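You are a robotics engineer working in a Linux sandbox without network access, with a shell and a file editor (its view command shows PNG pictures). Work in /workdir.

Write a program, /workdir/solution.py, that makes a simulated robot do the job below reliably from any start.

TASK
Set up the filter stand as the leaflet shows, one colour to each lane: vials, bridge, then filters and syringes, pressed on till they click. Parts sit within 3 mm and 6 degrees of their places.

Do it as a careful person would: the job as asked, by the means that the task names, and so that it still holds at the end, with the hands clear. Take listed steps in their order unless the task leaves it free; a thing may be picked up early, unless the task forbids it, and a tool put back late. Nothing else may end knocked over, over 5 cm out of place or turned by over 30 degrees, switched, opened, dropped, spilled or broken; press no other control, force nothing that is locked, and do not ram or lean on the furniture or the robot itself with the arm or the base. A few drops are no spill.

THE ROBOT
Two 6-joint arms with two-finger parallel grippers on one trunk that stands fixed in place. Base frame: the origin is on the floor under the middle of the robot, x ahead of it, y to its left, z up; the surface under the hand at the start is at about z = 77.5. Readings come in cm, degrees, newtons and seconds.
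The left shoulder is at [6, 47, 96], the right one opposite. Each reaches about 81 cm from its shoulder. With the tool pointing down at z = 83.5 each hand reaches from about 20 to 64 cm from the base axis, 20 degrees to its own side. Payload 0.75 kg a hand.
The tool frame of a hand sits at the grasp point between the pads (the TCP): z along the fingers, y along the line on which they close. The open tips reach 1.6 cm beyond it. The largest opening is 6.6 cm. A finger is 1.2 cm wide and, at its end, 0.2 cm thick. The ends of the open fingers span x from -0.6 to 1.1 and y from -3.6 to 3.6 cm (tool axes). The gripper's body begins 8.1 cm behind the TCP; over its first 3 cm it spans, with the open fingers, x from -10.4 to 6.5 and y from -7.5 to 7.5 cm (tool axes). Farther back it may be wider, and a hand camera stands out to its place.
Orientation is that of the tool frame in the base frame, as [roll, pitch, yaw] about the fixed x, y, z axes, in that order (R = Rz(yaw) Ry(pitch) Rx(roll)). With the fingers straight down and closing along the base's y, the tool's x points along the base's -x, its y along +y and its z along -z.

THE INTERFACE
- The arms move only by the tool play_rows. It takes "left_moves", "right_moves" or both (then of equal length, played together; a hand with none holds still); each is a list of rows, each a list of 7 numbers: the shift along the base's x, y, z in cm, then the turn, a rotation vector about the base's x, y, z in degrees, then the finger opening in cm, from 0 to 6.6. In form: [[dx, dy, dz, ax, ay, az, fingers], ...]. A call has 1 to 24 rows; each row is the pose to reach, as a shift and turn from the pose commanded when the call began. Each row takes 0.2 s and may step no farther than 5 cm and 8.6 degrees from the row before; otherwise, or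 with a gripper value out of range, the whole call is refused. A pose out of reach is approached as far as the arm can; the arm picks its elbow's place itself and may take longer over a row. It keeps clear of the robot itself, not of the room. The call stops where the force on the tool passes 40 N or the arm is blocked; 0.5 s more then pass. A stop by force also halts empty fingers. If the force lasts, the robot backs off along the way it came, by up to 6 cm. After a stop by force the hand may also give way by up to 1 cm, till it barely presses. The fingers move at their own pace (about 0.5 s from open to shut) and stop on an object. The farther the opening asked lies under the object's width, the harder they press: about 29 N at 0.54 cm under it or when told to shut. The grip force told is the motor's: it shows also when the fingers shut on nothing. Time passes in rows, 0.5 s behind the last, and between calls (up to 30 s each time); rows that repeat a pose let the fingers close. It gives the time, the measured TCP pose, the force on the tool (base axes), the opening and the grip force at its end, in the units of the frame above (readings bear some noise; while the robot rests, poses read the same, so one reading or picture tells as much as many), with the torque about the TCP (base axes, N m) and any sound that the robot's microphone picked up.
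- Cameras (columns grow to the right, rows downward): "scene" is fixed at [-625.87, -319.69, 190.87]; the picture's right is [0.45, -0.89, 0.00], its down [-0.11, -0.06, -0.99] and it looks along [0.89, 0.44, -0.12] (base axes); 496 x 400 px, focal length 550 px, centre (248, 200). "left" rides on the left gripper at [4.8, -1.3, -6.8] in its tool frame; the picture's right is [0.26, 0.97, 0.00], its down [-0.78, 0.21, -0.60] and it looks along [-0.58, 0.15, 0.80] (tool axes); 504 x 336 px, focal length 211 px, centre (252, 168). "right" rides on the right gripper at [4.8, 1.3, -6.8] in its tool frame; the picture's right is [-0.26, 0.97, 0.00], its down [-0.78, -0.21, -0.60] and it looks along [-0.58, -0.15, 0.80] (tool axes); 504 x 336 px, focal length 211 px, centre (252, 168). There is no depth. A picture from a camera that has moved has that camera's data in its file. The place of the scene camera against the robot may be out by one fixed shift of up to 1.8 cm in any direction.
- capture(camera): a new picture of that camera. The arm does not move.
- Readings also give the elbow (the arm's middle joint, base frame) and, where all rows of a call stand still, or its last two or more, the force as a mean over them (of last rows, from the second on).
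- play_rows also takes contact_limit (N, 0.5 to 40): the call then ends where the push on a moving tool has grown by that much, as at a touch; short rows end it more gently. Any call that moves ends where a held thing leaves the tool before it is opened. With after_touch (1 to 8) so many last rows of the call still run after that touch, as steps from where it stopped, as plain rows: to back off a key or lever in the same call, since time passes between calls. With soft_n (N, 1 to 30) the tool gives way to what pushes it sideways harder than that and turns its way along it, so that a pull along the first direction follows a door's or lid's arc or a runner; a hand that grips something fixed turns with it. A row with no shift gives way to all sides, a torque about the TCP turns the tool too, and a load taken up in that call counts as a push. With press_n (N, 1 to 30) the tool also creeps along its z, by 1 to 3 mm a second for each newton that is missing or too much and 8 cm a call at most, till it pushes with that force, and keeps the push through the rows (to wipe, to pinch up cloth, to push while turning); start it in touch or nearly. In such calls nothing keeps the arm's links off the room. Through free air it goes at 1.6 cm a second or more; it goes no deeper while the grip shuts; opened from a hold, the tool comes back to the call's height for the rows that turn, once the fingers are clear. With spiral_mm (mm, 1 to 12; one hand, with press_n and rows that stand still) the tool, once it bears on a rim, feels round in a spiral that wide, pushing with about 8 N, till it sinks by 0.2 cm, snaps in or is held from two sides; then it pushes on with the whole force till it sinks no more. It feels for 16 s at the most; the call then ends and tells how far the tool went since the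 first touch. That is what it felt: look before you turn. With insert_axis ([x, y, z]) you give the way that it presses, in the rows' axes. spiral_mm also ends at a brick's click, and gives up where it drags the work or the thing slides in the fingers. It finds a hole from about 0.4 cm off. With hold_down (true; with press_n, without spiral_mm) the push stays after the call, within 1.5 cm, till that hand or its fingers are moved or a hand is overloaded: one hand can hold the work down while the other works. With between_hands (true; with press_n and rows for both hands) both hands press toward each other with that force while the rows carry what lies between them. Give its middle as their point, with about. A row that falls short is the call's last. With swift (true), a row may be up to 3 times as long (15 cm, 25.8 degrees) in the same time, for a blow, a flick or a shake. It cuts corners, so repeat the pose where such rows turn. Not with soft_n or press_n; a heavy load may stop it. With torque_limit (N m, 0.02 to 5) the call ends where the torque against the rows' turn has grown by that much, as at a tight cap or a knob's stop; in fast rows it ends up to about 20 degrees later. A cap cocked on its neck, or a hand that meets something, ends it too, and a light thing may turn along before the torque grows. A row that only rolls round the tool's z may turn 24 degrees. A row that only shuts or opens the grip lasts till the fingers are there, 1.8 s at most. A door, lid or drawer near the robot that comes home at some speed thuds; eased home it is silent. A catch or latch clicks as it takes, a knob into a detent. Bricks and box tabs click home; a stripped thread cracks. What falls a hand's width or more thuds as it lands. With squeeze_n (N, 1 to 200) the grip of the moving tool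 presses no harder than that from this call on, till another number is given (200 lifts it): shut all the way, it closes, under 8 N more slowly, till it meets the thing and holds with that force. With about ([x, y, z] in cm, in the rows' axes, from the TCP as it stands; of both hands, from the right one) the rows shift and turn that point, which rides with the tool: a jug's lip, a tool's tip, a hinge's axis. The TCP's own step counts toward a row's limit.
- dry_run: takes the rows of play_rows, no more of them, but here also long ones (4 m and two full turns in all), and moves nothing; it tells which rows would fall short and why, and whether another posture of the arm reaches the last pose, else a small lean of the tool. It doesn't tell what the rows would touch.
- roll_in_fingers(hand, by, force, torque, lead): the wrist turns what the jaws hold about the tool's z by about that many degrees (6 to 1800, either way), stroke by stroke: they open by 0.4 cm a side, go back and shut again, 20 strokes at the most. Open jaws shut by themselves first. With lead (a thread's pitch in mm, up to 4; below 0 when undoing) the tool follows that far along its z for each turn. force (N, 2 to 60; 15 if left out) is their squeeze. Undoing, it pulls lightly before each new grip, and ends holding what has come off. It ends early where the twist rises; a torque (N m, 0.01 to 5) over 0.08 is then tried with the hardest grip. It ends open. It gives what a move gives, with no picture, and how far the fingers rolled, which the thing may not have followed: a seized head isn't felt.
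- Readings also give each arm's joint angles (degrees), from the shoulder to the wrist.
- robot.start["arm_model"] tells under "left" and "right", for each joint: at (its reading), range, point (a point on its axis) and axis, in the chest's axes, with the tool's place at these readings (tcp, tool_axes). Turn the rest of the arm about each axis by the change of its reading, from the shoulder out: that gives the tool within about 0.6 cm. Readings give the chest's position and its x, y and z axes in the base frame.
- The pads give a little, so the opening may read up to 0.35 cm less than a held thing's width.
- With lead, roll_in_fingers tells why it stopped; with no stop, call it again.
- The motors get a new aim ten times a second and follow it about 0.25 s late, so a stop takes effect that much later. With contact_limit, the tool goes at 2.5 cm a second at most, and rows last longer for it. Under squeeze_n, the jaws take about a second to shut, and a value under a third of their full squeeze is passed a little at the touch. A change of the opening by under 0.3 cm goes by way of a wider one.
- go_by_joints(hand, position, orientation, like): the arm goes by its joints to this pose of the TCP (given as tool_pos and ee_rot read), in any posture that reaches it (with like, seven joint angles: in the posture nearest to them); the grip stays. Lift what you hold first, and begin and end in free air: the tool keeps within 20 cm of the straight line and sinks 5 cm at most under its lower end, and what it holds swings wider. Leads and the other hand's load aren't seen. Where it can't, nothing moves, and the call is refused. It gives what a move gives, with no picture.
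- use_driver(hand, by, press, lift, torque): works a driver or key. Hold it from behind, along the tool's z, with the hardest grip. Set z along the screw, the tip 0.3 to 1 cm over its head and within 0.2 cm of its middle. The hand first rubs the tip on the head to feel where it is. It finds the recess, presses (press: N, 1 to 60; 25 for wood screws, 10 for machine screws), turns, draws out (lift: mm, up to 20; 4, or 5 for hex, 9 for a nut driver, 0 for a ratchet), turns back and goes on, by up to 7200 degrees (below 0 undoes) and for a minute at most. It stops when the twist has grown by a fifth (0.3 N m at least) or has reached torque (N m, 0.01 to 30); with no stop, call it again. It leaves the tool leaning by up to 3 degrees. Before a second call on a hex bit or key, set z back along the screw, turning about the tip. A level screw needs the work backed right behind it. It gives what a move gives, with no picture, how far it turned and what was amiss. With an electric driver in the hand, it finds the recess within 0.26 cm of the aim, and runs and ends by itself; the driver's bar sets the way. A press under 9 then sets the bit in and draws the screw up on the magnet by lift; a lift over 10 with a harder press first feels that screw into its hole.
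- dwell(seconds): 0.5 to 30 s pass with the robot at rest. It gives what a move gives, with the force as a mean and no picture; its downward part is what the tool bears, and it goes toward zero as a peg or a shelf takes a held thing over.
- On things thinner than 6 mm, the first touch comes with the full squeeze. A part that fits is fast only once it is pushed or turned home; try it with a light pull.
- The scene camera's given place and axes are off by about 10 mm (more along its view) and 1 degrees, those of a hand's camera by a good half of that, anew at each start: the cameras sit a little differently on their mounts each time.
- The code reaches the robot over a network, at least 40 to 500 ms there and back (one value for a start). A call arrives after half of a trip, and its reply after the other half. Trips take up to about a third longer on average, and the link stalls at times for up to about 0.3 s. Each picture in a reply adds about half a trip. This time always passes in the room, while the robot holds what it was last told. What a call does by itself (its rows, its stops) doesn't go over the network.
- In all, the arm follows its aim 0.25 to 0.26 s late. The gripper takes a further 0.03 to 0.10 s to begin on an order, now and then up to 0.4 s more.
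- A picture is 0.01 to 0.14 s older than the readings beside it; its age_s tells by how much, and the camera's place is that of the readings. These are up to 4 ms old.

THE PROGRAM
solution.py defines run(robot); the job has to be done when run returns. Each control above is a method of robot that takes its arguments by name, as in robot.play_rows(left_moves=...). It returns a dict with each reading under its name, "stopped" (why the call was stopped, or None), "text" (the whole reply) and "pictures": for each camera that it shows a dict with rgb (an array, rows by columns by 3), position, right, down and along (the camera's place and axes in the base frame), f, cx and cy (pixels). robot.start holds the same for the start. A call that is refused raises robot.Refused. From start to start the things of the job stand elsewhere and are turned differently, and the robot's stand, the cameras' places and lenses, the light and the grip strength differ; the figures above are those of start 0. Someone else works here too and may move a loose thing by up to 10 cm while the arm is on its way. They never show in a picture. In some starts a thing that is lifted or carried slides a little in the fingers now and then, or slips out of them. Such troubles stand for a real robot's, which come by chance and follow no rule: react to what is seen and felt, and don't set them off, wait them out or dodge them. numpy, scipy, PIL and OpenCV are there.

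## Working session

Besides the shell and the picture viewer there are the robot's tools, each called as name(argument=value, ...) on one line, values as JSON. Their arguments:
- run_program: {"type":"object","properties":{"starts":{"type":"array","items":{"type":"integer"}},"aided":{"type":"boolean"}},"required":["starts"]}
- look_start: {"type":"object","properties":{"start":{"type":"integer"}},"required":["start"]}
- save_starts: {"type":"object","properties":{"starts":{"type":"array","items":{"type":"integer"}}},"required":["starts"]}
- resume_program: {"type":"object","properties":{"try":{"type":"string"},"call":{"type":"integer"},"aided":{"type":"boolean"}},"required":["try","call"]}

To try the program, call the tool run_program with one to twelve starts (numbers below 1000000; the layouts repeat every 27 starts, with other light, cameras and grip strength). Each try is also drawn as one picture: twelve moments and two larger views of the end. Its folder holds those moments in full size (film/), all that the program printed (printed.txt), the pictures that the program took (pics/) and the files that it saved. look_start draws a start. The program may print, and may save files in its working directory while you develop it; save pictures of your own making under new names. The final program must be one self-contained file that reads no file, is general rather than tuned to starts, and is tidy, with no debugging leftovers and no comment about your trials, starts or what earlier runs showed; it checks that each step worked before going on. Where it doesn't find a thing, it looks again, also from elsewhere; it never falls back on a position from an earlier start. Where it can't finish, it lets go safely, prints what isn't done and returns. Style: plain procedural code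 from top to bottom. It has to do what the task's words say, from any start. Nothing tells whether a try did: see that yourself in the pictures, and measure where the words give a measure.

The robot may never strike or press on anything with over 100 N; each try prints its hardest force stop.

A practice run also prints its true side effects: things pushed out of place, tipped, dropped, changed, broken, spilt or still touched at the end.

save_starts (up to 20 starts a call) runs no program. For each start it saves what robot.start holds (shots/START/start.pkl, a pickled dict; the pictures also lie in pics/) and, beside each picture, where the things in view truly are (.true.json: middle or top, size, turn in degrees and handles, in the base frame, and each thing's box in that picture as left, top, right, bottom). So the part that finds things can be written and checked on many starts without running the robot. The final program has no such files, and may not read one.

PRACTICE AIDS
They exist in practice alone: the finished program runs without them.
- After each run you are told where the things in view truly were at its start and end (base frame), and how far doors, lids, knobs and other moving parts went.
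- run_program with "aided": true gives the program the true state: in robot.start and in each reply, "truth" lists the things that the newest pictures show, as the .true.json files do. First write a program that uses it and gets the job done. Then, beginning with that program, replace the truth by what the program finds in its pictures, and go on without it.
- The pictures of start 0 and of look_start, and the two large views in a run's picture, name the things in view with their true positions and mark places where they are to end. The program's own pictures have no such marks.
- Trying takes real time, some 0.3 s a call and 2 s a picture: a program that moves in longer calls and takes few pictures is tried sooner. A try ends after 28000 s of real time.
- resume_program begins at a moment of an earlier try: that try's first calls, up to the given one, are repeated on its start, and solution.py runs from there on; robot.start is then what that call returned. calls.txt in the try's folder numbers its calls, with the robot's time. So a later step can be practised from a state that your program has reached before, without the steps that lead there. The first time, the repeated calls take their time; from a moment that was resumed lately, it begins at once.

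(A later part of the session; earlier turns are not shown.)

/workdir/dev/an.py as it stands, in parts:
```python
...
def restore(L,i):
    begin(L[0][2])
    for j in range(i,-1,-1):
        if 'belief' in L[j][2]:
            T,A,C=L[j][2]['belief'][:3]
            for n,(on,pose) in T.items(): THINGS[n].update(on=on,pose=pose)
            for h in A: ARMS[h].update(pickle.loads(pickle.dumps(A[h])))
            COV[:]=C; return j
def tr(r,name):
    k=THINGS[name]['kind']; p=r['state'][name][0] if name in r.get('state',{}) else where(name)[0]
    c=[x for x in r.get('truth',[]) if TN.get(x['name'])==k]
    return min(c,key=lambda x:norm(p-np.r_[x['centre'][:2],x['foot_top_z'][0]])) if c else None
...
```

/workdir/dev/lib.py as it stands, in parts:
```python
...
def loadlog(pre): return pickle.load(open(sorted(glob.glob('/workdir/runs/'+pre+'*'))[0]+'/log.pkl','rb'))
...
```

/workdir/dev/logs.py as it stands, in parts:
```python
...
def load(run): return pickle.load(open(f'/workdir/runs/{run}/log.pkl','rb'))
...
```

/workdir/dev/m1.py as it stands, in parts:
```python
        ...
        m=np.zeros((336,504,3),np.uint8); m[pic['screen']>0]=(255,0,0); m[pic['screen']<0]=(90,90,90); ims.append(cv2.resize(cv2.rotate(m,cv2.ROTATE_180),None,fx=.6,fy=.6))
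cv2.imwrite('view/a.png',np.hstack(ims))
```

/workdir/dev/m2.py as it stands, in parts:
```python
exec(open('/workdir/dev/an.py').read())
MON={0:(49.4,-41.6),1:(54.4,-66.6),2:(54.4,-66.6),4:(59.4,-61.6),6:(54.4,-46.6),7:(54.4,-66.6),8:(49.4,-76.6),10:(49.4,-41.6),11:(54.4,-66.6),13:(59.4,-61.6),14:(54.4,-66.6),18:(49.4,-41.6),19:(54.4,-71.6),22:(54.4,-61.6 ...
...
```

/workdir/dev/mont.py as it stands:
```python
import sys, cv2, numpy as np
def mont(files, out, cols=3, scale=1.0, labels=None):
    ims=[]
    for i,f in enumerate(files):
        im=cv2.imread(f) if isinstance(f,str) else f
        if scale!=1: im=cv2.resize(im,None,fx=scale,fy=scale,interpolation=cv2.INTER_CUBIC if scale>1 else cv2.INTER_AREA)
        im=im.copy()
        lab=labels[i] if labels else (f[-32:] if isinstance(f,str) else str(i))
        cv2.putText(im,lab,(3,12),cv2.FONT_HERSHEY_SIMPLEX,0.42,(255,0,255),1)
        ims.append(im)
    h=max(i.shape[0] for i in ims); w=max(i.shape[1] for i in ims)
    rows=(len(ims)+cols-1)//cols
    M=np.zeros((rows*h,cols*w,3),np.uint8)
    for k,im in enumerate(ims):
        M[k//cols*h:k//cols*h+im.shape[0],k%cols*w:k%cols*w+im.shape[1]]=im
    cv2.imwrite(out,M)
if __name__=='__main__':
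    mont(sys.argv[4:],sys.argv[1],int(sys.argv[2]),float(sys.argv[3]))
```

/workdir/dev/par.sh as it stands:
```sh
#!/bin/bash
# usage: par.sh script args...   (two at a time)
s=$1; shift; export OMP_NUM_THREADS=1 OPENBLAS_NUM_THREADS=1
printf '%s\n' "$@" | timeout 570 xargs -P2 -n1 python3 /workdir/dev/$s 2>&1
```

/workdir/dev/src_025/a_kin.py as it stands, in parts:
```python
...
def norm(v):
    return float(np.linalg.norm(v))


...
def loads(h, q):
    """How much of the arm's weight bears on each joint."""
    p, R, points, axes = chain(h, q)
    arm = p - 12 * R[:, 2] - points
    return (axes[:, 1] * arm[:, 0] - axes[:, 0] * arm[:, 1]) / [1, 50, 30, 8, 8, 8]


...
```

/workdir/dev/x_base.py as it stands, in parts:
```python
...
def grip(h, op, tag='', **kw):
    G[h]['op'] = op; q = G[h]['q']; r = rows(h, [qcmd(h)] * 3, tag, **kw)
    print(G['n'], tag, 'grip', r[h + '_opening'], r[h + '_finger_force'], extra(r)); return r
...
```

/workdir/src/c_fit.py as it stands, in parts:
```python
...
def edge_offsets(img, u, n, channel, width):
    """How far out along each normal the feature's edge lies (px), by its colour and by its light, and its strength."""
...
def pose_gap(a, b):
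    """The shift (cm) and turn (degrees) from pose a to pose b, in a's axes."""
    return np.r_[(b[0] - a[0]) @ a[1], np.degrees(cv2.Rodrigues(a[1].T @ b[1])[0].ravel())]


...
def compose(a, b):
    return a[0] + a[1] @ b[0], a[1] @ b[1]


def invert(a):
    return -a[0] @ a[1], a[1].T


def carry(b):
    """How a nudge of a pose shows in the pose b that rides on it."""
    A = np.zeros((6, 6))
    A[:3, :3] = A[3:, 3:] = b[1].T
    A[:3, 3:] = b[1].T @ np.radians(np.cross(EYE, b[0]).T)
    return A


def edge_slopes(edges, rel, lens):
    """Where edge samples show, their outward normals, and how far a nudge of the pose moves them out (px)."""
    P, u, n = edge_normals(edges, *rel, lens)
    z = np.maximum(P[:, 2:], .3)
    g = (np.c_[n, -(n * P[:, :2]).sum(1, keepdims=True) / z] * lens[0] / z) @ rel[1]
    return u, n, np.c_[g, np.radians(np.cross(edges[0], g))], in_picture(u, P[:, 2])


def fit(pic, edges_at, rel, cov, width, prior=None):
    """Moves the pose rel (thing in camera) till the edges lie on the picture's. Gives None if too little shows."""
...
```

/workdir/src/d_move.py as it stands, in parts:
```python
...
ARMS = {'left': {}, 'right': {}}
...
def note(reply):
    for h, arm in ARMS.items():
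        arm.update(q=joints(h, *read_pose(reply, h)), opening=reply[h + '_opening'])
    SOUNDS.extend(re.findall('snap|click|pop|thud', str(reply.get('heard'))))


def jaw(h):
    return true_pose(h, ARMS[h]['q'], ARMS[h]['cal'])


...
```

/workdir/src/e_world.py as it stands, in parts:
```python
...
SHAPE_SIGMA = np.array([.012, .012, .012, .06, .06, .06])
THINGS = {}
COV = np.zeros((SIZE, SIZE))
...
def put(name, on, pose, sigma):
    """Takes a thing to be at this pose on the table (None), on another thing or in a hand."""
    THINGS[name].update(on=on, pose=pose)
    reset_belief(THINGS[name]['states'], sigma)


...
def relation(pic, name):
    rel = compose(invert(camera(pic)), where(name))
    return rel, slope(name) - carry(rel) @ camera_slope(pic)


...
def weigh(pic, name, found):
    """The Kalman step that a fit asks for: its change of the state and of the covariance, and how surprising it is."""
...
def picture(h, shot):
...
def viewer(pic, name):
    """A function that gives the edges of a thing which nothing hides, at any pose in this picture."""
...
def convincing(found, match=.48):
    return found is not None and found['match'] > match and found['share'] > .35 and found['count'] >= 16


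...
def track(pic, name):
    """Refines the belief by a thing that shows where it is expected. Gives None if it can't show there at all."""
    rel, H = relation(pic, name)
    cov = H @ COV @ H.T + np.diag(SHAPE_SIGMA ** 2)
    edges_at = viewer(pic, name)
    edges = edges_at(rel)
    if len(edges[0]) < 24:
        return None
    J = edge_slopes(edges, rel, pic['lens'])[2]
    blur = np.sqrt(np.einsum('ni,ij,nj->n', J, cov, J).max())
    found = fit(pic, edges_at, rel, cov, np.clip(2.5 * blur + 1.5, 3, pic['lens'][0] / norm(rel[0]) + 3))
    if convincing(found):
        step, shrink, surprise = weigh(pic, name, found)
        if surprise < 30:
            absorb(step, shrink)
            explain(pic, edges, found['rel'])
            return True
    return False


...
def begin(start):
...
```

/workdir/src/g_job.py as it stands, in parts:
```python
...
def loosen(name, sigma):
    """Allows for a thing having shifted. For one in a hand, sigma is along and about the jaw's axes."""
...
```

```bash
cd /workdir && cat dev/lib.py; cat runs/027_start131/trace.txt | head -250 | cut -c1-150
```

```text
import sys,glob,pickle,time,os
import numpy as np
sys.path.insert(0,'/workdir/dev')
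from mont import mont
for f in sorted(glob.glob('/workdir/src/*.py')): exec(compile(open(f).read(),f,'exec'))
np.set_printoptions(precision=2, suppress=True, linewidth=220)
TN={'filter stand':'stand','port bridge':'bridge','collecting vial':'vial','disc filter':'filter','sample syringe':'syringe','filter block':'filter block','syringe block':'syringe block'}
def loadlog(pre): return pickle.load(open(sorted(glob.glob('/workdir/runs/'+pre+'*'))[0]+'/log.pkl','rb'))
def alltruth(L):
    T={}
    for n,kw,r in L:
        for x in r.get('truth',[]): T[x['name'],round(x['centre'][0]/1.5),round(x['centre'][1]/1.5)]=x
    return list(T.values())
def overlay(pic,s=2,names=None):
    im=cv2.resize(cv2.cvtColor((255*(pic['img']/255.)**.8).astype(np.uint8),cv2.COLOR_RGB2BGR),None,fx=s,fy=s,interpolation=cv2.INTER_CUBIC)
    items=[(finger_outline(pic.get('op',ARMS[pic['hand']]['opening'])),invert(ARMS[pic['hand']]['camera']))]
    for name in names or known():
        rel=relation(pic,name)[0]; items.append((viewer(pic,name)(rel),rel))
    for E,rel in items:
        for p in project(E[0]@rel[1].T+rel[0],pic['lens']):
            if np.abs(p).max()<2000: cv2.circle(im,(int((p[0]+.5)*s),int((p[1]+.5)*s)),1 if s>1 else 0,(255,0,255),-1)
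    return cv2.rotate(im,cv2.ROTATE_180)
  0 survey -> 
 32 best_order
 32  plan_route red vial -> [np.float64(4.109606977246963), 'right', 2]
 32  plan_route blue vial -> [np.float64(1.428103238504995), 'left', 0]
 32  plan_route yellow vial -> [np.float64(0.26964303917026816), 'left', 0]
 32  plan_route green vial -> [np.float64(0.15327585876862423), 'left', 0]
 32  plan_route red vial -> [np.float64(4.635759589549386), 'left', 6]
 32  plan_route blue vial -> [np.float64(4.459645331451289), 'left', 0]
 32  plan_route yellow vial -> [np.float64(0.41233436509966115), 'right', 1]
 32  plan_route red vial -> [np.float64(5.664892523221841), 'left', 0]
 32  plan_route blue vial -> [np.float64(4.459645331451289), 'left', 0]
 32  plan_route red vial -> [np.float64(5.664892523221841), 'left', 0]
 32 best_order -> ['green vial', 'yellow vial', 'blue vial', 'red vial']
 32 deliver green vial
 32  plan_route green vial -> [np.float64(0.15327585876862423), 'left', 0]
 32  take left green vial
 34   look left green vial -> gv bv
 36   look left green vial -> gv bv
 40  take -> True
 40  fit_part left green vial
 42   look left stand -> s gv gs bs sb
 44   look left green vial -> s gv gs sb
 45   set_down left green vial 1.25
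 45    lower left green vial 0.35 -> True
 56   set_down -> True
 58   look left green vial -> s rv gv sb
 59  fit_part -> True
 59 deliver -> None
 59 best_order
 59  plan_route red vial -> [np.float64(4.5805916303760625), 'left', 6]
 59  plan_route blue vial -> [np.float64(4.851335095530608), 'left', 0]
 59  plan_route yellow vial -> [np.float64(0.41150455382002166), 'right', 1]
 59  plan_route red vial -> [np.float64(5.640396427189433), 'left', 6]
 59  plan_route blue vial -> [np.float64(4.851335095530608), 'left', 0]
 59  plan_route red vial -> [np.float64(5.640396427189433), 'left', 6]
 59 best_order -> ['yellow vial', 'blue vial', 'red vial']
 59 deliver yellow vial
 59  plan_route yellow vial -> [np.float64(0.41150455382002166), 'right', 1]
 60  take right yellow vial
 61   look right yellow vial -> s b yv bv
 63   look right yellow vial -> b yv bv
 69  take -> True
 69  fit_part right yellow vial
 70   look right stand -> s yv
 72   look right yellow vial -> s yv gv
 73   set_down right yellow vial 1.25
 73    lower right yellow vial 0.35 -> True
 82   set_down -> True
 84   look right yellow vial -> s rv yv gv
 85  fit_part -> True
 85 deliver -> None
 85 best_order
 85  plan_route red vial -> [np.float64(5.517710811073141), 'left', 0]
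 85  plan_route blue vial -> [np.float64(4.87631795552281), 'left', 0]
 85  plan_route red vial -> [np.float64(5.517710811073141), 'left', 0]
 85 best_order -> ['blue vial', 'red vial']
 85 deliver blue vial
 85  plan_route blue vial -> [np.float64(4.87631795552281), 'left', 0]
 86  take left blue vial
 87   look left blue vial -> bv
 89   look left blue vial -> bv
 94  take -> True
 94  fit_part left blue vial
 96   look left stand -> s yv gv bv rf yf gf bf fb
 98   look left blue vial -> s bv yf bf fb
100   look left blue vial -> s gv bv yf bf fb
101   set_down left blue vial 1.25
101    lower left blue vial 0.35 -> True
115   set_down -> True
117   look left blue vial -> s gv bv rf yf bf fb
118  fit_part -> True
118 deliver -> None
118 best_order
118  plan_route red vial -> [np.float64(5.540168948668053), 'left', 0]
118 best_order -> ['red vial']
118 deliver red vial
118  plan_route red vial -> [np.float64(5.540168948668053), 'left', 0]
118  take left red vial
119   look left red vial -> rv
121   look left red vial -> rv
126  take -> True
126  fit_part left red vial
128   look left stand -> s b rv yv gv rf gf bf ys fb
130   look left red vial -> s b rv rf gf ys
131   set_down left red vial 1.25
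131    lower left red vial 0.35 -> True
143   set_down -> True
145   look left red vial -> s b rv yv rf gf ys gs bs fb! sb
146  fit_part -> True
146 deliver -> None
146 best_order
146  plan_route bridge -> [np.float64(0.33415754293284416), 'right', 1]
146 best_order -> ['bridge']
146 deliver bridge
146  plan_route bridge -> [np.float64(0.33415754293284416), 'right', 1]
147  take right bridge
148   look right bridge -> s b rv yv gv
150   look right bridge -> s b rv yv
155  take -> True
155  fit_part right bridge
156   look right stand -> s b yv gv
158   look right bridge -> s b
160   look right bridge -> s b
161   set_down right bridge 3.0
161    lower right bridge 0.35 -> False
166   set_down -> False
168   look right stand -> s b yv gv
170   look right bridge -> s b
171   set_down right bridge 3.0
171    lower right bridge 0.35 -> True
176   set_down -> True
178   look right bridge -> s b
179  fit_part -> True
179 deliver -> None
179 best_order
179  plan_route yellow filter -> [np.float64(0.9435863698970705), 'right', 0]
179  plan_route blue filter -> [np.float64(0.8904026604839974), 'right', 0]
179  plan_route green filter -> [np.float64(0.7345114721105007), 'right', 0]
179  plan_route red filter -> [np.float64(1.3264907617752124), 'right', 1]
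179  plan_route yellow filter -> [np.float64(0.9435863698970705), 'right', 0]
179  plan_route blue filter -> [np.float64(0.8946692546164199), 'right', 0]
179  plan_route red filter -> [np.float64(1.3264907617752124), 'right', 1]
179  plan_route yellow filter -> [np.float64(0.9435863698970705), 'right', 0]
179  plan_route red filter -> [np.float64(1.3264907617752124), 'right', 1]
179  plan_route red filter -> [np.float64(1.3264907617752124), 'right', 1]
179 best_order -> ['green filter', 'blue filter', 'yellow filter', 'red filter']
179 deliver green filter
179  plan_route green filter -> [np.float64(0.7345114721105007), 'right', 0]
179  take right green filter
180   look right green filter -> gf
182   look right green filter -> rf gf
188  take -> True
188  fit_part right green filter
190   look right stand -> s b rv yv gf
192   look right green filter -> s b rv yv gv gf
193   snap_in right green filter 0.75
193    lower right green filter 1.35
202    !! play_rows None snap 
202    lower -> True
202   snap_in -> True
204   look right green filter -> s b rv yv gv gf
205  fit_part -> True
205 deliver -> None
205 best_order
205  plan_route yellow filter -> [np.float64(0.9469038706602048), 'right', 0]
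205  plan_route blue filter -> [np.float64(0.8916460408857851), 'right', 0]
205  plan_route red filter -> [np.float64(1.3150705850015385), 'right', 1]
205  plan_route yellow filter -> [np.float64(0.9469038706602048), 'right', 0]
205  plan_route red filter -> [np.float64(1.3150705850015385), 'right', 1]
205  plan_route red filter -> [np.float64(1.3150705850015385), 'right', 1]
205 best_order -> ['blue filter', 'yellow filter', 'red filter']
205 deliver blue filter
205  plan_route blue filter -> [np.float64(0.8916460408857851), 'right', 0]
205  take right blue filter
206   look right blue filter -> yf bf gs fb sb
208   look right blue filter -> rf yf bf fb sb
214  take -> True
214  fit_part right blue filter
215   look right stand -> s b rv yv gv gf bf
217   look right blue filter -> s b rv yv gv bv gf bf
218   snap_in right blue filter 0.75
218    lower right blue filter 1.35
228    !! play_rows None snap 
228    lower -> True
228   snap_in -> True
230   look right blue filter -> s b rv yv gv bv gf bf
231  fit_part -> True
231 deliver -> None
231 best_order
231  plan_route yellow filter -> [np.float64(0.9678401385869722), 'right', 0]
231  plan_route red filter -> [np.float64(1.3622875886351138), 'right', 1]
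231  plan_route red filter -> [np.float64(1.3622875886351138), 'right', 1]
231 best_order -> ['yellow filter', 'red filter']
231 deliver yellow filter
231  plan_route yellow filter -> [np.float64(0.9678401385869722), 'right', 0]
231  take right yellow filter
233   look right yellow filter -> yf fb!
235   look right yellow filter -> yf fb
241  take -> True
241  fit_part right yellow filter
243   look right stand -> s b rv yf gf
245   look right yellow filter -> s b rv yv yf gf
246   snap_in right yellow filter 0.75
246    lower right yellow filter 1.35
256    !! play_rows None snap 
256    lower -> True
256   snap_in -> True
258   look right yellow filter -> s b rv yv yf gf
259  fit_part -> True
259 deliver -> None
259 best_order
259  plan_route red filter -> [np.float64(1.388682835310005), 'right', 1]
259 best_order -> ['red filter']
259 deliver red filter
259  plan_route red filter -> [np.float64(1.388682835310005), 'right', 1]
259  take right red filter
260   look right red filter -> rf gs fb sb
262   look right red filter -> rf gs fb sb
269  take -> True
269  fit_part right red filter
271   look right stand -> b rv rf yf
273   look right red filter -> b rf yf
274   snap_in right red filter 0.75
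274    lower right red filter 1.35
282    !! play_rows None snap 
282    lower -> True
282   snap_in -> True
284   look right red filter -> b rf yf
285  fit_part -> True
285 deliver -> None
285 best_order
285  plan_route yellow syringe -> [np.float64(10.897442127378858), 'right', 0]
285  plan_route red syringe -> [np.float64(0.7254677663483629), 'right', 0]
285  plan_route blue syringe -> [np.float64(13.092169715678127), 'right', 0]
285  plan_route green syringe -> [np.float64(1.533416454474915), 'right', 0]
285  plan_route yellow syringe -> [np.float64(1.1035875990656603), 'right', 0]
285  plan_route blue syringe -> [np.float64(13.092169715678127), 'right', 0]
285  plan_route green syringe -> [np.float64(1.533416454474915), 'right', 0]
285  plan_route blue syringe -> [np.float64(1.2105276246865855), 'right', 2]
285  plan_route green syringe -> [np.float64(1.533416454474915), 'right', 0]
285  plan_route green syringe -> [np.float64(6.835006501932593), 'right', 0]
285  plan_route blue syringe -> [np.float64(1.1642660180679247), 'right', 2]
285 best_order -> ['red syringe', 'yellow syringe', 'green syringe', 'blue syringe']
285 deliver red syringe
285  plan_route red syringe -> [np.float64(0.7254677663483629), 'right', 0]
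285  take right red syringe
287   look right red syringe -> b! yv! bf rs ys gs bs sb
289   look right red syringe -> bv rs ys bs sb
294  take -> True
294  fit_part right red syringe
296   look right stand -> rf rs!
298   look right red syringe -> rf rs
299   snap_in right red syringe 0.67
299    lower right red syringe 1.27
308    !! play_rows None snap 
308    lower -> True
308   snap_in -> True
310   look right red syringe -> rf rs
311  fit_part -> True
311 deliver -> None
311 best_order
311  plan_route yellow syringe -> [np.float64(1.1056506966873947), 'right', 2]
311  plan_route blue syringe -> [np.float64(12.709657703093749), 'right', 0]
311  plan_route green syringe -> [np.float64(1.535695025453476), 'right', 0]
311  plan_route blue syringe -> [np.float64(1.2123889331642526), 'right', 2]
311  plan_route green syringe -> [np.float64(1.535695025453476), 'right', 0]
311  plan_route green syringe -> [np.float64(7.070297133471997), 'right', 1]
311  plan_route blue syringe -> [np.float64(1.1711347229714923), 'right', 2]
311 best_order -> ['yellow syringe', 'green syringe', 'blue syringe']
311 deliver yellow syringe
```

```bash
cd /workdir && for r in runs/027_*; do echo "== $r"; grep -v "plan_route\|best_order" $r/trace.txt | awk '/deliver .* syringe/{p=1} p' | grep -v "lower\|snap_in\|-> None\|-> True" | cut -c1-110 | sed 's/  */ /g; s/syringe/S/g; s/look right/lr/; s/look left/ll/' | head -34 | tr '\n' '|'; echo; done
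```

```text
== runs/027_start109
320 deliver red S|320 take right red S|322 lr red S -> s rs ys gs bs fb sb|324 lr red S -> s b! bf rs ys fb sb|328 fit_part right red S|330 lr stand -> rf yf rs!|332 lr red S -> rs!|334 lr stand -> rf yf rs!|336 lr red S -> rs!|338 lr stand -> rf yf rs!|340 lr red S -> rs!|342 lr stand -> rf yf rs!|344 lr red S -> rs!|346 lr stand -> rf yf rs!|348 lr red S -> rs!|350 lr stand -> rf yf rs!|352 lr red S -> rf rs!|354 lr stand -> rf yf! rs!|356 lr red S -> rs!|357 fit_part -> False|357 put_away right red S|357 fit_part right red S|358 !! play_rows stopped in row 24 (right hand): the arm was blocked (hand on something outside); the comma|358 travel FAILED right [ 55.4 -39.82 89.64]|360 !! play_rows stopped in row 4 (right hand): the arm was blocked (forearm on something outside); the com|360 travel FAILED right [ 51.52 -38.11 89.66]|362 !! play_rows stopped in row 5 (right hand): the arm was blocked (forearm on something outside); the com|362 travel FAILED right [ 53.51 -43.24 92.16]|362 search S block|365 lr S block -> bf rs! fb|367 lr S block -> s b yv gv bv yf gf bf rs! fb sb|370 lr S block -> rs! ys! gs bs fb sb|372 lr red S -> rs! ys bs fb sb|374 lr S block -> rs! ys! gs! bs fb sb|
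== runs/027_start112
284 deliver blue S|284 take right blue S|286 lr blue S -> rs ys gs bs sb|288 lr blue S -> rs ys gs bs sb|293 fit_part right blue S|295 lr stand -> bf bs|297 lr blue S -> bs|309 !! play_rows None snap, pop |325 lr stand -> b rf yf bf! bs|327 lr stand -> bs|329 lr stand -> bs|331 lr blue S -> bs|348 lr stand -> bf! bs|350 lr stand -> yf gf bf! bs|352 lr stand -> gf bf! bs|353 search stand|355 ll stand -> |357 ll stand -> s b rv yv gv bv rf yf gf bf!|359 lr stand -> bf! bs|361 lr stand -> yf gf bf! bs|363 lr stand -> gf bf! bs|364 search stand|366 ll stand -> |368 ll stand -> s b rv yv gv bv rf yf gf bf!|370 lr stand -> bf! bs|372 lr stand -> gf bs|374 lr stand -> bs|375 search stand|377 ll stand -> |379 ll stand -> s b rv yv gv bv rf yf gf bf!|381 lr stand -> bf! bs|383 lr stand -> gf bs|385 lr stand -> bs|386 search stand|
== runs/027_start114
279 deliver green S|279 take left green S|281 ll green S -> rs ys gs bs sb|283 ll green S -> rs ys gs! bs sb|284 take -> False|284 deliver green S|284 take left green S|285 ll green S -> ys gs bs sb|287 ll green S -> gs bs sb|293 fit_part left green S|294 ll stand -> rf yf gf bf! rs ys gs! bs sb|296 ll green S -> b rf yf gf bf rs gs! sb|298 ll stand -> b rf yf gf bf gs!|300 ll green S -> b rf yf gf bf gs!|302 ll stand -> b rf yf gf bf gs!|304 ll green S -> b rf yf gf bf! gs!|306 ll stand -> b rf yf gf bf! gs!|308 ll green S -> b rf yf gf bf gs!|310 ll stand -> b rv! rf yf gf bf gs!|312 ll green S -> b rf yf gf bf gs!|314 ll stand -> b rf yf gf bf gs!|316 ll green S -> b rf yf gf bf! gs!|318 ll stand -> b rf yf gf bf gs!|320 ll green S -> b rf yf gf bf gs!|321 fit_part -> False|321 put_away left green S|321 fit_part left green S|322 ll S block -> ys gs! bs sb|324 ll green S -> gs! bs sb|326 ll S block -> rs! ys gs!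 bs sb|328 ll green S -> gs! bs sb|330 ll S block -> rs ys gs! bs sb|332 ll green S -> gs! bs sb|334 ll S block -> gs! bs sb|
== runs/027_start115
320 deliver green S|320 take right green S|321 lr green S -> rs ys gs bs sb|323 lr green S -> gs bs sb|328 fit_part right green S|330 lr stand -> b rf yf gf bf gs!|332 lr green S -> rf yf gf gs!|334 lr stand -> b rf yf gf bf gs!|336 lr green S -> rf yf gf gs|346 !! play_rows None snap |348 lr green S -> b rf yf gf bf gs|349 deliver blue S|349 take right blue S|350 lr blue S -> rs ys bs sb|352 lr blue S -> rs ys bs sb|357 fit_part right blue S|359 lr stand -> b rf yf gf bf gs! bs!|361 lr blue S -> rf yf gf gs bs!|363 lr stand -> b rv rf yf gf bf gs bs!|365 lr blue S -> b rf yf gf gs! bs!|367 lr stand -> b rv rf yf gf bf gs bs!|369 lr blue S -> b! rf yf gf gs! bs!|371 lr stand -> b rv rf yf gf bf gs bs!|373 lr blue S -> rf yf gf gs bs!|375 lr stand -> b rv! rf yf gf bf gs bs!|377 lr blue S -> rf yf gf gs! bs!|379 lr stand -> b rv rf yf gf bf gs bs!|381 lr blue S -> rf yf gf gs! bs!|383 lr stand -> b rv rf yf gf bf gs bs!|385 lr blue S -> rf yf gf gs bs!|386 fit_part -> False|386 put_away right blue S|386 fit_part right blue S|388 lr S block -> rs ys bs! sb|
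== runs/027_start116
324 deliver green S|324 take right green S|326 lr green S -> rs ys gs bs fb sb|328 lr green S -> rs ys gs bs fb sb|334 fit_part right green S|336 lr stand -> b rf yf gf bf gs!|338 lr green S -> rf yf gf bf gs!|340 lr stand -> b rf yf gf bf gs!|342 lr green S -> rf yf gf bf gs!|344 lr stand -> b rf yf gf bf gs!|346 lr green S -> rf yf gf bf gs!|348 lr stand -> b rf yf gf bf gs!|350 lr green S -> rf yf gf bf gs!|352 lr stand -> b rf yf gf bf gs!|354 lr green S -> rf yf gf bf gs!|356 lr stand -> b rf yf gf bf gs!|358 lr green S -> rf yf gf bf gs!|360 lr stand -> b rf yf gf bf gs!|362 lr green S -> rf yf gf bf gs!|363 fit_part -> False|363 put_away right green S|363 fit_part right green S|365 lr S block -> gs! fb sb|367 lr green S -> gs! fb sb|369 lr S block -> gs! fb sb|371 lr green S -> gs! fb sb|373 lr S block -> gs! fb sb|375 lr green S -> gs! fb sb|377 lr S block -> gs! fb sb|379 lr green S -> gs! fb sb|381 lr S block -> gs! bs fb sb|383 lr green S -> gs! fb sb|385 lr S block -> gs! fb sb|387 lr green S -> gs! fb sb|
== runs/027_start118
283 deliver green S|283 take left green S|284 ll green S -> rs! ys! gs bs fb sb|286 ll green S -> rs ys gs bs fb sb|291 fit_part left green S|292 ll stand -> b gf bf ys gs! bs fb sb|294 ll green S -> gf bf rs ys gs! bs fb sb|296 ll stand -> b gf bf ys! gs! bs fb sb|298 ll green S -> gf bf rs ys gs! bs fb sb|300 ll stand -> b gf bf ys gs! bs fb sb|302 ll green S -> gf bf rs ys gs! bs fb sb|304 ll stand -> b gf bf ys! gs! bs fb sb|306 ll green S -> gf bf rs ys gs! bs fb sb|308 ll stand -> b gf bf ys gs! bs fb sb|310 ll green S -> gf bf rs ys gs! bs fb sb|312 ll stand -> b gf bf ys gs! bs fb sb|314 ll green S -> gf bf rs ys gs! bs fb sb|316 ll stand -> b gf bf ys gs! bs fb sb|318 ll green S -> gf bf rs ys gs! bs fb sb|319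 fit_part -> False|319 put_away left green S|319 fit_part left green S|320 ll S block -> gs! fb sb|322 ll green S -> gs! fb sb|324 ll S block -> gs! fb sb|326 ll green S -> gs! fb sb|328 ll S block -> gs! fb sb|330 ll green S -> gs! fb sb|332 ll S block -> gs! fb sb|334 ll green S -> gs! fb sb|336 ll S block -> gs! fb sb|338 ll green S -> gs! fb sb|340 ll S block -> gs! fb sb|342 ll green S -> gs! fb sb|
== runs/027_start119
656 deliver green S|656 take right green S|657 lr green S -> rs ys gs bs sb!|659 lr green S -> rs ys gs bs sb|665 fit_part right green S|667 lr stand -> b gf bf gs|669 lr green S -> b gf bf gs|681 !! play_rows None snap |683 lr green S -> b gf bf gs|684 deliver yellow S|684 take right yellow S|685 lr yellow S -> rs ys bs sb!|687 lr yellow S -> rs ys bs sb|697 fit_part right yellow S|698 lr stand -> s b yf gf bf ys gs sb|700 lr yellow S -> b yf gf bf ys|710 !! play_rows None snap, pop |721 lr stand -> s b yf! gf bf ys gs bs sb|723 lr stand -> s! bv! yf! gf ys bs sb|725 lr stand -> s b! bv! yf! bf ys bs sb|727 lr yellow S -> b! yf! gf bf ys sb|748 lr stand -> s b bv yf! gf bf ys gs sb|750 lr stand -> s b! bv! yf! gf ys bs sb|752 lr stand -> s b bv! yf! gf bf ys bs sb|754 lr yellow S -> b yf! gf bf ys|770 lr stand -> s b yf! gf bf ys gs bs sb|772 lr stand -> s! bv! yf! gf ys bs sb|774 lr stand -> s b! bv! yf! gf bf ys bs sb|776 lr yellow S -> b yf! gf bf ys sb|793 lr stand -> s b yf! gf bf ys gs bs sb|795 lr stand -> s! bv! yf! gf ys bs sb|797 lr stand -> s b! bv! yf! gf! bf ys bs sb|799 lr yellow S -> b yf! gf bf ys sb|812 lr stand -> s b yf! gf bf ys gs bs sb|
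== runs/027_start121
334 deliver red S|334 take right red S|336 lr red S -> rs ys gs bs|338 lr red S -> rs ys gs bs sb|344 fit_part right red S|346 lr stand -> rf yf rs! gs bs sb|348 lr red S -> rs gs bs sb|357 !! play_rows None snap |359 lr red S -> rf yf gf rs ys gs bs sb|360 deliver blue S|360 take right blue S|361 lr blue S -> ys gs bs sb|363 lr blue S -> ys gs bs sb|368 fit_part right blue S|370 lr stand -> yf gf bf bs|372 lr blue S -> bs|381 !! play_rows None snap |383 lr blue S -> yf gf bf bs|384 deliver green S|384 take right green S|386 lr green S -> ys gs sb|388 lr green S -> ys gs sb|393 fit_part right green S|395 lr stand -> rf yf gf bf rs gs! bs|397 lr green S -> yf gf gs! bs|399 lr stand -> rf yf gf bf rs gs! bs|401 lr green S -> yf gs! bs|403 lr stand -> b rf yf gf bf rs gs!|405 lr green S -> yf gf gs! bs|407 lr stand -> rf yf gf bf rs gs! bs|409 lr green S -> yf gf gs! bs|411 lr stand -> rf yf gf bf rs gs! bs|413 lr green S -> yf gs! bs|415 lr stand -> rf yf gf bf rs gs! bs|
== runs/027_start122
464 deliver green S|464 take right green S|466 lr green S -> rs ys gs bs sb|468 lr green S -> rs ys! gs! bs! sb|469 take -> False|469 deliver green S|469 take right green S|470 lr green S -> rs ys gs bs sb|472 lr green S -> gs! bs! sb|473 take -> False|473 deliver blue S|473 take right blue S|474 lr blue S -> rs ys gs bs sb|476 lr blue S -> rs ys gs bs! sb|477 take -> False|477 deliver blue S|477 take right blue S|478 lr blue S -> rs ys gs bs|480 lr blue S -> rs ys gs! bs! sb|481 take -> False|481 deliver yellow S|481 take right yellow S|482 lr yellow S -> rs ys gs bs|484 lr yellow S -> rs ys! gs! bs sb|485 take -> False|485 deliver yellow S|485 take right yellow S|486 lr yellow S -> rs ys gs! bs|488 lr yellow S -> rs ys! gs bs! sb|489 take -> False|489 deliver red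 S|489 take right red S|490 lr red S -> rs ys! bs!|492 lr red S -> rs! ys! bs sb|
== runs/027_start127
287 deliver green S|287 take right green S|289 lr green S -> rs ys gs bs sb|291 lr green S -> rs ys gs! bs sb|292 take -> False|292 deliver green S|292 take right green S|293 lr green S -> rs ys gs bs sb|295 lr green S -> rs ys gs! bs sb|296 take -> False|296 deliver red S|296 take right red S|297 lr red S -> rs ys gs bs sb|299 lr red S -> rs! ys! gs! bs! sb|300 take -> False|300 deliver red S|300 take right red S|301 lr red S -> rs ys gs bs|303 lr red S -> rs ys! gs! bs! sb|308 fit_part right red S|311 lr stand -> b rf yf rs|313 lr red S -> rf yf rs!|315 lr stand -> rf yf gf rs|317 lr red S -> rf yf rs!|319 lr stand -> rf yf rs!|321 lr red S -> rf yf rs!|323 lr stand -> rf yf rs!|325 lr red S -> rf yf rs!|327 lr stand -> rf yf rs!|329 lr red S -> rf yf rs|338 !! play_rows None snap |340 lr red S -> s rf yf! rs|341 deliver yellow S|341 take right yellow S|
== runs/027_start131
285 deliver red S|285 take right red S|287 lr red S -> b! yv! bf rs ys gs bs sb|289 lr red S -> bv rs ys bs sb|294 fit_part right red S|296 lr stand -> rf rs!|298 lr red S -> rf rs|308 !! play_rows None snap |310 lr red S -> rf rs|311 deliver yellow S|311 take right yellow S|312 lr yellow S -> s b rv yf gf! bf rs ys gs bs fb sb|314 lr yellow S -> s b! rf yf rs ys bs fb sb|319 fit_part right yellow S|321 lr stand -> b rf yf gf ys|323 lr yellow S -> rf yf rs ys!|325 lr stand -> b rf yf gf ys!|327 lr yellow S -> rf yf rs ys|336 !! play_rows None snap |338 lr yellow S -> b rf yf ys|339 deliver green S|339 take right green S|341 lr green S -> gs bs sb|343 lr green S -> gs bs sb|349 fit_part right green S|351 lr stand -> b rf gf gs!|353 lr green S -> rf yf gf gs!|355 lr stand -> b rf gf gs|357 lr green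 S -> rf yf gf gs|366 !! play_rows None snap |368 lr green S -> b rf yf gf ys gs|369 deliver blue S|369 take right blue S|371 lr blue S -> bs fb sb|
== runs/027_start134
270 deliver green S|270 take left green S|271 ll green S -> s b rv yv rf yf rs ys gs bs sb|273 ll green S -> s b! rv yv yf! rs ys gs bs sb|279 fit_part left green S|280 ll stand -> s b gf gs! bs|282 ll green S -> s rf yf gf gs!|284 ll stand -> s b gf ys gs! bs|286 ll green S -> s rf yf gf gs!|288 ll stand -> s gf gs! bs|290 ll green S -> s rf yf gf gs!|292 ll stand -> s b gf gs bs|294 ll green S -> s b! rf yf gf gs!|296 ll stand -> s b gf gs! bs|298 ll green S -> s rf yf gf gs!|300 ll stand -> s b gf gs! bs|302 ll green S -> s b rf yf gf gs!|304 ll stand -> s b gf gs! bs|306 ll green S -> s rf yf gf gs!|307 fit_part -> False|307 put_away left green S|307 fit_part left green S|308 ll S block -> s b rv rf! rs ys gs! bs sb|310 ll green S -> s b rv rf rs ys gs! bs sb|312 ll S block -> s b rv rf rs ys gs! bs sb|314 ll green S -> s b rv rf rs ys gs! bs sb|316 ll S block -> s b! rv rf! rs ys gs! bs sb|318 ll green S -> s b rv rf rs ys gs! bs sb|320 ll S block -> s b rv rf! rs ys gs! bs sb|322 ll green S -> s b rv rf rs ys gs! bs sb|324 ll S block -> s b rv rf! rs ys gs! bs sb|326 ll green S -> s b rv rf rs ys gs! bs sb|328 ll S block -> s b! rv rf! rs ys gs! bs sb|330 ll green S -> s b rv rf! rs ys gs! bs sb|
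```

```bash
cd /workdir && cat > dev/h1.py <<'EOF'
# collect in-hand samples: (pic, belief with the in-hand pose as it was at the grip)
exec(open('/workdir/dev/an.py').read())
tag=sys.argv[1]; L=loadlog(tag); out=[]; grip={}; nlook={}
for i in range(30,len(L)):
    n,kw,r=L[i]
    if n!='capture':
        for name in list(grip):
            if name not in r.get('state',{}): del grip[name]
        for name,p in r.get('state',{}).items():
            if name not in grip:
                restore(L,i); note(r); h='left' if 'left_moves' in kw else 'right'
                grip[name]=(h,compose(invert(jaw(h)),p),i); nlook[name]=0
        continue
    if 'belief' not in r: continue
    for name,(h,pose,i0) in grip.items():
        if kw['camera']==h and nlook[name]<8:
            nlook[name]+=1
            restore(L,i)
            if THINGS[name]['on']!=h: continue
            t=tr(dict(r,state={}),name)
            out.append(dict(tag=tag,i=i,name=name,h=h,pose=pose,nth=nlook[name],belief=r['belief'],shot=r['pictures'][h],truth=t,start={k:v for k,v in L[0][2].items()}))
st=out[0]['start']
for h in st['pictures']: st['pictures'][h]={k:v for k,v in st['pictures'][h].items() if k!='rgb'}
for o in out: o['start']=st
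pickle.dump(out,open('/tmp/h1_%s.pkl'%tag,'wb')); print(tag,len(out))
EOF
dev/par.sh h1.py $(ls runs|grep ^027) | tr '\n' ' '
cat > dev/h2.py <<'EOF'
exec(open('/workdir/dev/an.py').read())
def setup(o):
    begin(o['start']); T,A,C=o['belief'][:3]
    for n,(on,pose) in T.items(): THINGS[n].update(on=on,pose=pose)
    for h in A: ARMS[h].update(pickle.loads(pickle.dumps(A[h])))
    COV[:]=C
    put(o['name'],o['h'],o['pose'],np.full(6,.01)); loosen(o['name'],[.15,.03,.15,1.5,3,1.5])
    pic=picture(o['h'],o['shot']); ARMS[o['h']]['q']=pic['q']; return pic
if sys.argv[0].endswith('h2.py'):
  rows=[]
  for o in pickle.load(open('/tmp/h1_%s.pkl'%sys.argv[1],'rb')):
    pic=setup(o); name=o['name']
    rel,H=relation(pic,name); cov=H@COV@H.T+np.diag(SHAPE_SIGMA**2); ea=viewer(pic,name); E=ea(rel)
    if len(E[0])<24: rows.append((o['tag'][-3:],o['i'],name,None)); continue
    J=edge_slopes(E,rel,pic['lens'])[2]; blur=np.sqrt(np.einsum('ni,ij,nj->n',J,cov,J).max())
    f=fit(pic,ea,rel,cov,np.clip(2.5*blur+1.5,3,pic['lens'][0]/norm(rel[0])+3))
    s,sh,su=weigh(pic,name,f)
    d=np.linalg.solve(carry(o['pose']),pose_gap(rel,f['rel']))
    rows.append((o['tag'][-3:],o['i'],name,dict(match=f['match'],share=f['share'],count=f['count'],su=su,d=d,ok=convincing(f) and su<30,nth=o['nth'])))
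  pickle.dump(rows,open('/tmp/h2_%s.pkl'%sys.argv[1],'wb'))
EOF
dev/par.sh h2.py $(ls runs|grep ^027)
cat > dev/h3.py <<'EOF'
import pickle,glob,numpy as np,collections
np.set_printoptions(precision=2,suppress=True,linewidth=200)
R=[r for f in sorted(glob.glob('/tmp/h2_*.pkl')) for r in pickle.load(open(f,'rb'))]
for k in ('vial','bridge','filter','syringe'):
    S=[r for r in R if r[2].split()[-1]==k]; F=[r for r in S if r[3]]
    print(k,len(S),'unseen',len(S)-len(F),'fail',sum(not r[3]['ok'] for r in F),'match',np.percentile([r[3]['match'] for r in F],[1,5,25,50]),'share',np.percentile([r[3]['share'] for r in F],[1,5,25,50]),'d rms',np.sqrt(np.mean([r[3]['d']**2 for r in F if r[3]['ok']],0)))
    last=None
    for r in F:
        if not r[3]['ok'] and last!=(r[0],r[2]): last=r[0],r[2]; print('   ',r[0],r[1],r[2],'m %.2f s %.2f su %.0f'%(r[3]['match'],r[3]['share'],r[3]['su']),r[3]['d'],'n',sum(not q[3]['ok'] for q in F if (q[0],q[2])==last),'of',sum(1 for q in F if (q[0],q[2])==last))
EOF
python3 dev/h3.py
```

```text
027_start112 39 027_start109 78 027_start114 40 027_start115 37 027_start116 64 027_start118 58 027_start119 82 027_start121 44 027_start122 50 027_start127 29 027_start131 34 027_start134 47 vial 172 unseen 1 fail 6 match [0.43 0.55 0.7  0.76] share [0.43 0.55 0.7  0.76] d rms [0.08 0.02 0.07 0.3  0.75 0.22]
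    119 232 red vial m 0.56 s 0.56 su 0 [-0.09  0.   -0.02  0.07 -0.2  -0.07] n 3 of 25
    121 68 yellow vial m 0.20 s 0.20 su 2 [ 0.18  0.   -0.07  0.29  0.71 -0.2 ] n 2 of 4
    121 164 red vial m 0.71 s 0.71 su 0 [-0.03 -0.01 -0.05  0.32  0.46 -0.23] n 1 of 4
bridge 70 unseen 0 fail 0 match [0.65 0.69 0.81 0.88] share [0.63 0.67 0.77 0.82] d rms [0.07 0.01 0.06 0.36 1.44 0.19]
filter 99 unseen 0 fail 0 match [0.62 0.64 0.71 0.78] share [0.62 0.64 0.71 0.78] d rms [0.07 0.02 0.07 1.05 0.38 0.81]
syringe 261 unseen 0 fail 6 match [0.43 0.57 0.66 0.72] share [0.38 0.52 0.63 0.69] d rms [0.06 0.03 0.05 0.47 0.96 0.64]
    127 314 red syringe m 0.47 s 0.45 su 5 [ 0.3   0.02  0.13 -0.04 -1.59  0.06] n 5 of 8
    134 485 green syringe m 0.47 s 0.51 su 2 [ 0.08 -0.04 -0.11 -0.04 -0.27  0.06] n 1 of 16
```

```bash
cd /workdir && cat > dev/h4.py <<'EOF'
exec(open('/workdir/dev/h2.py').read())
ims=[]
for spec in sys.argv[1:]:
    run,i=spec.split(':'); i=int(i); o=[o for o in pickle.load(open(glob.glob('/tmp/h1_*%s.pkl'%run)[0],'rb')) if o['i']==i][0]
    pic=setup(o); name=o['name']
    rel,H=relation(pic,name); cov=H@COV@H.T+np.diag(SHAPE_SIGMA**2); ea=viewer(pic,name)
    f=fit(pic,ea,rel,cov,8); print(run,i,{k:np.round(f[k],2).item() for k in('count','share','tinted','match')},pose_gap(rel,f['rel']),weigh(pic,name,f)[2])
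    E=ea(f['rel']); u,n,J,seen=edge_slopes(E,f['rel'],pic['lens']); rough,off,st=edge_offsets(pic['img'],u,n,E[3],1.5)
    c=(u.min(0)+u.max(0))/2; s=min(4,480/(np.ptp(u,axis=0).max()+40)); M=np.array([[-s,0,250+s*c[0]],[0,-s,250+s*c[1]]])
    im=cv2.warpAffine(cv2.cvtColor((255*(pic['img']/255.)**.7).astype(np.uint8),cv2.COLOR_RGB2BGR),M,(500,500),flags=cv2.INTER_CUBIC)
    for p,r,k in zip(u@M[:,:2].T+M[:,2],rough,st): cv2.circle(im,(int(p[0]),int(p[1])),1,(255,0,255) if k<=4 else (0,0,255) if abs(r)>1 else (0,255,0),-1)
    cv2.putText(im,spec,(4,14),0,.5,(255,0,255)); ims.append(im)
while len(ims)%3: ims.append(0*ims[0])
cv2.imwrite('view/a.png',np.vstack([np.hstack(ims[k:k+3]) for k in range(0,len(ims),3)]))
EOF
python3 dev/h4.py 127:314 121:68 119:232 134:485 109:333 116:339
```

```text
127 314 {'count': 40, 'share': 0.3, 'tinted': 78, 'match': 0.31} [-0.11  0.1  -0.1   0.86  1.01 -0.  ] 0.7333706133604234
121 68 {'count': 13, 'share': 0.22, 'tinted': 58, 'match': 0.22} [ 0.1  -0.23 -0.01 -0.5  -0.58 -0.  ] 1.7351802694802005
119 232 {'count': 10, 'share': 0.4, 'tinted': 25, 'match': 0.4} [-0.02 -0.06  0.08 -0.28  0.19  0.  ] 0.383313701262105
134 485 {'count': 63, 'share': 0.54, 'tinted': 62, 'match': 0.5} [-0.1  -0.04 -0.01  0.09 -0.27  0.  ] 1.605451368410866
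109 333 {'count': 94, 'share': 0.67, 'tinted': 85, 'match': 0.73} [-0.   -0.13 -0.02 -0.77  0.15 -0.  ] 0.26596968283130784
116 339 {'count': 71, 'share': 0.55, 'tinted': 73, 'match': 0.63} [-0.   -0.07 -0.02  0.05  0.14 -0.  ] 0.2753916181894289
```

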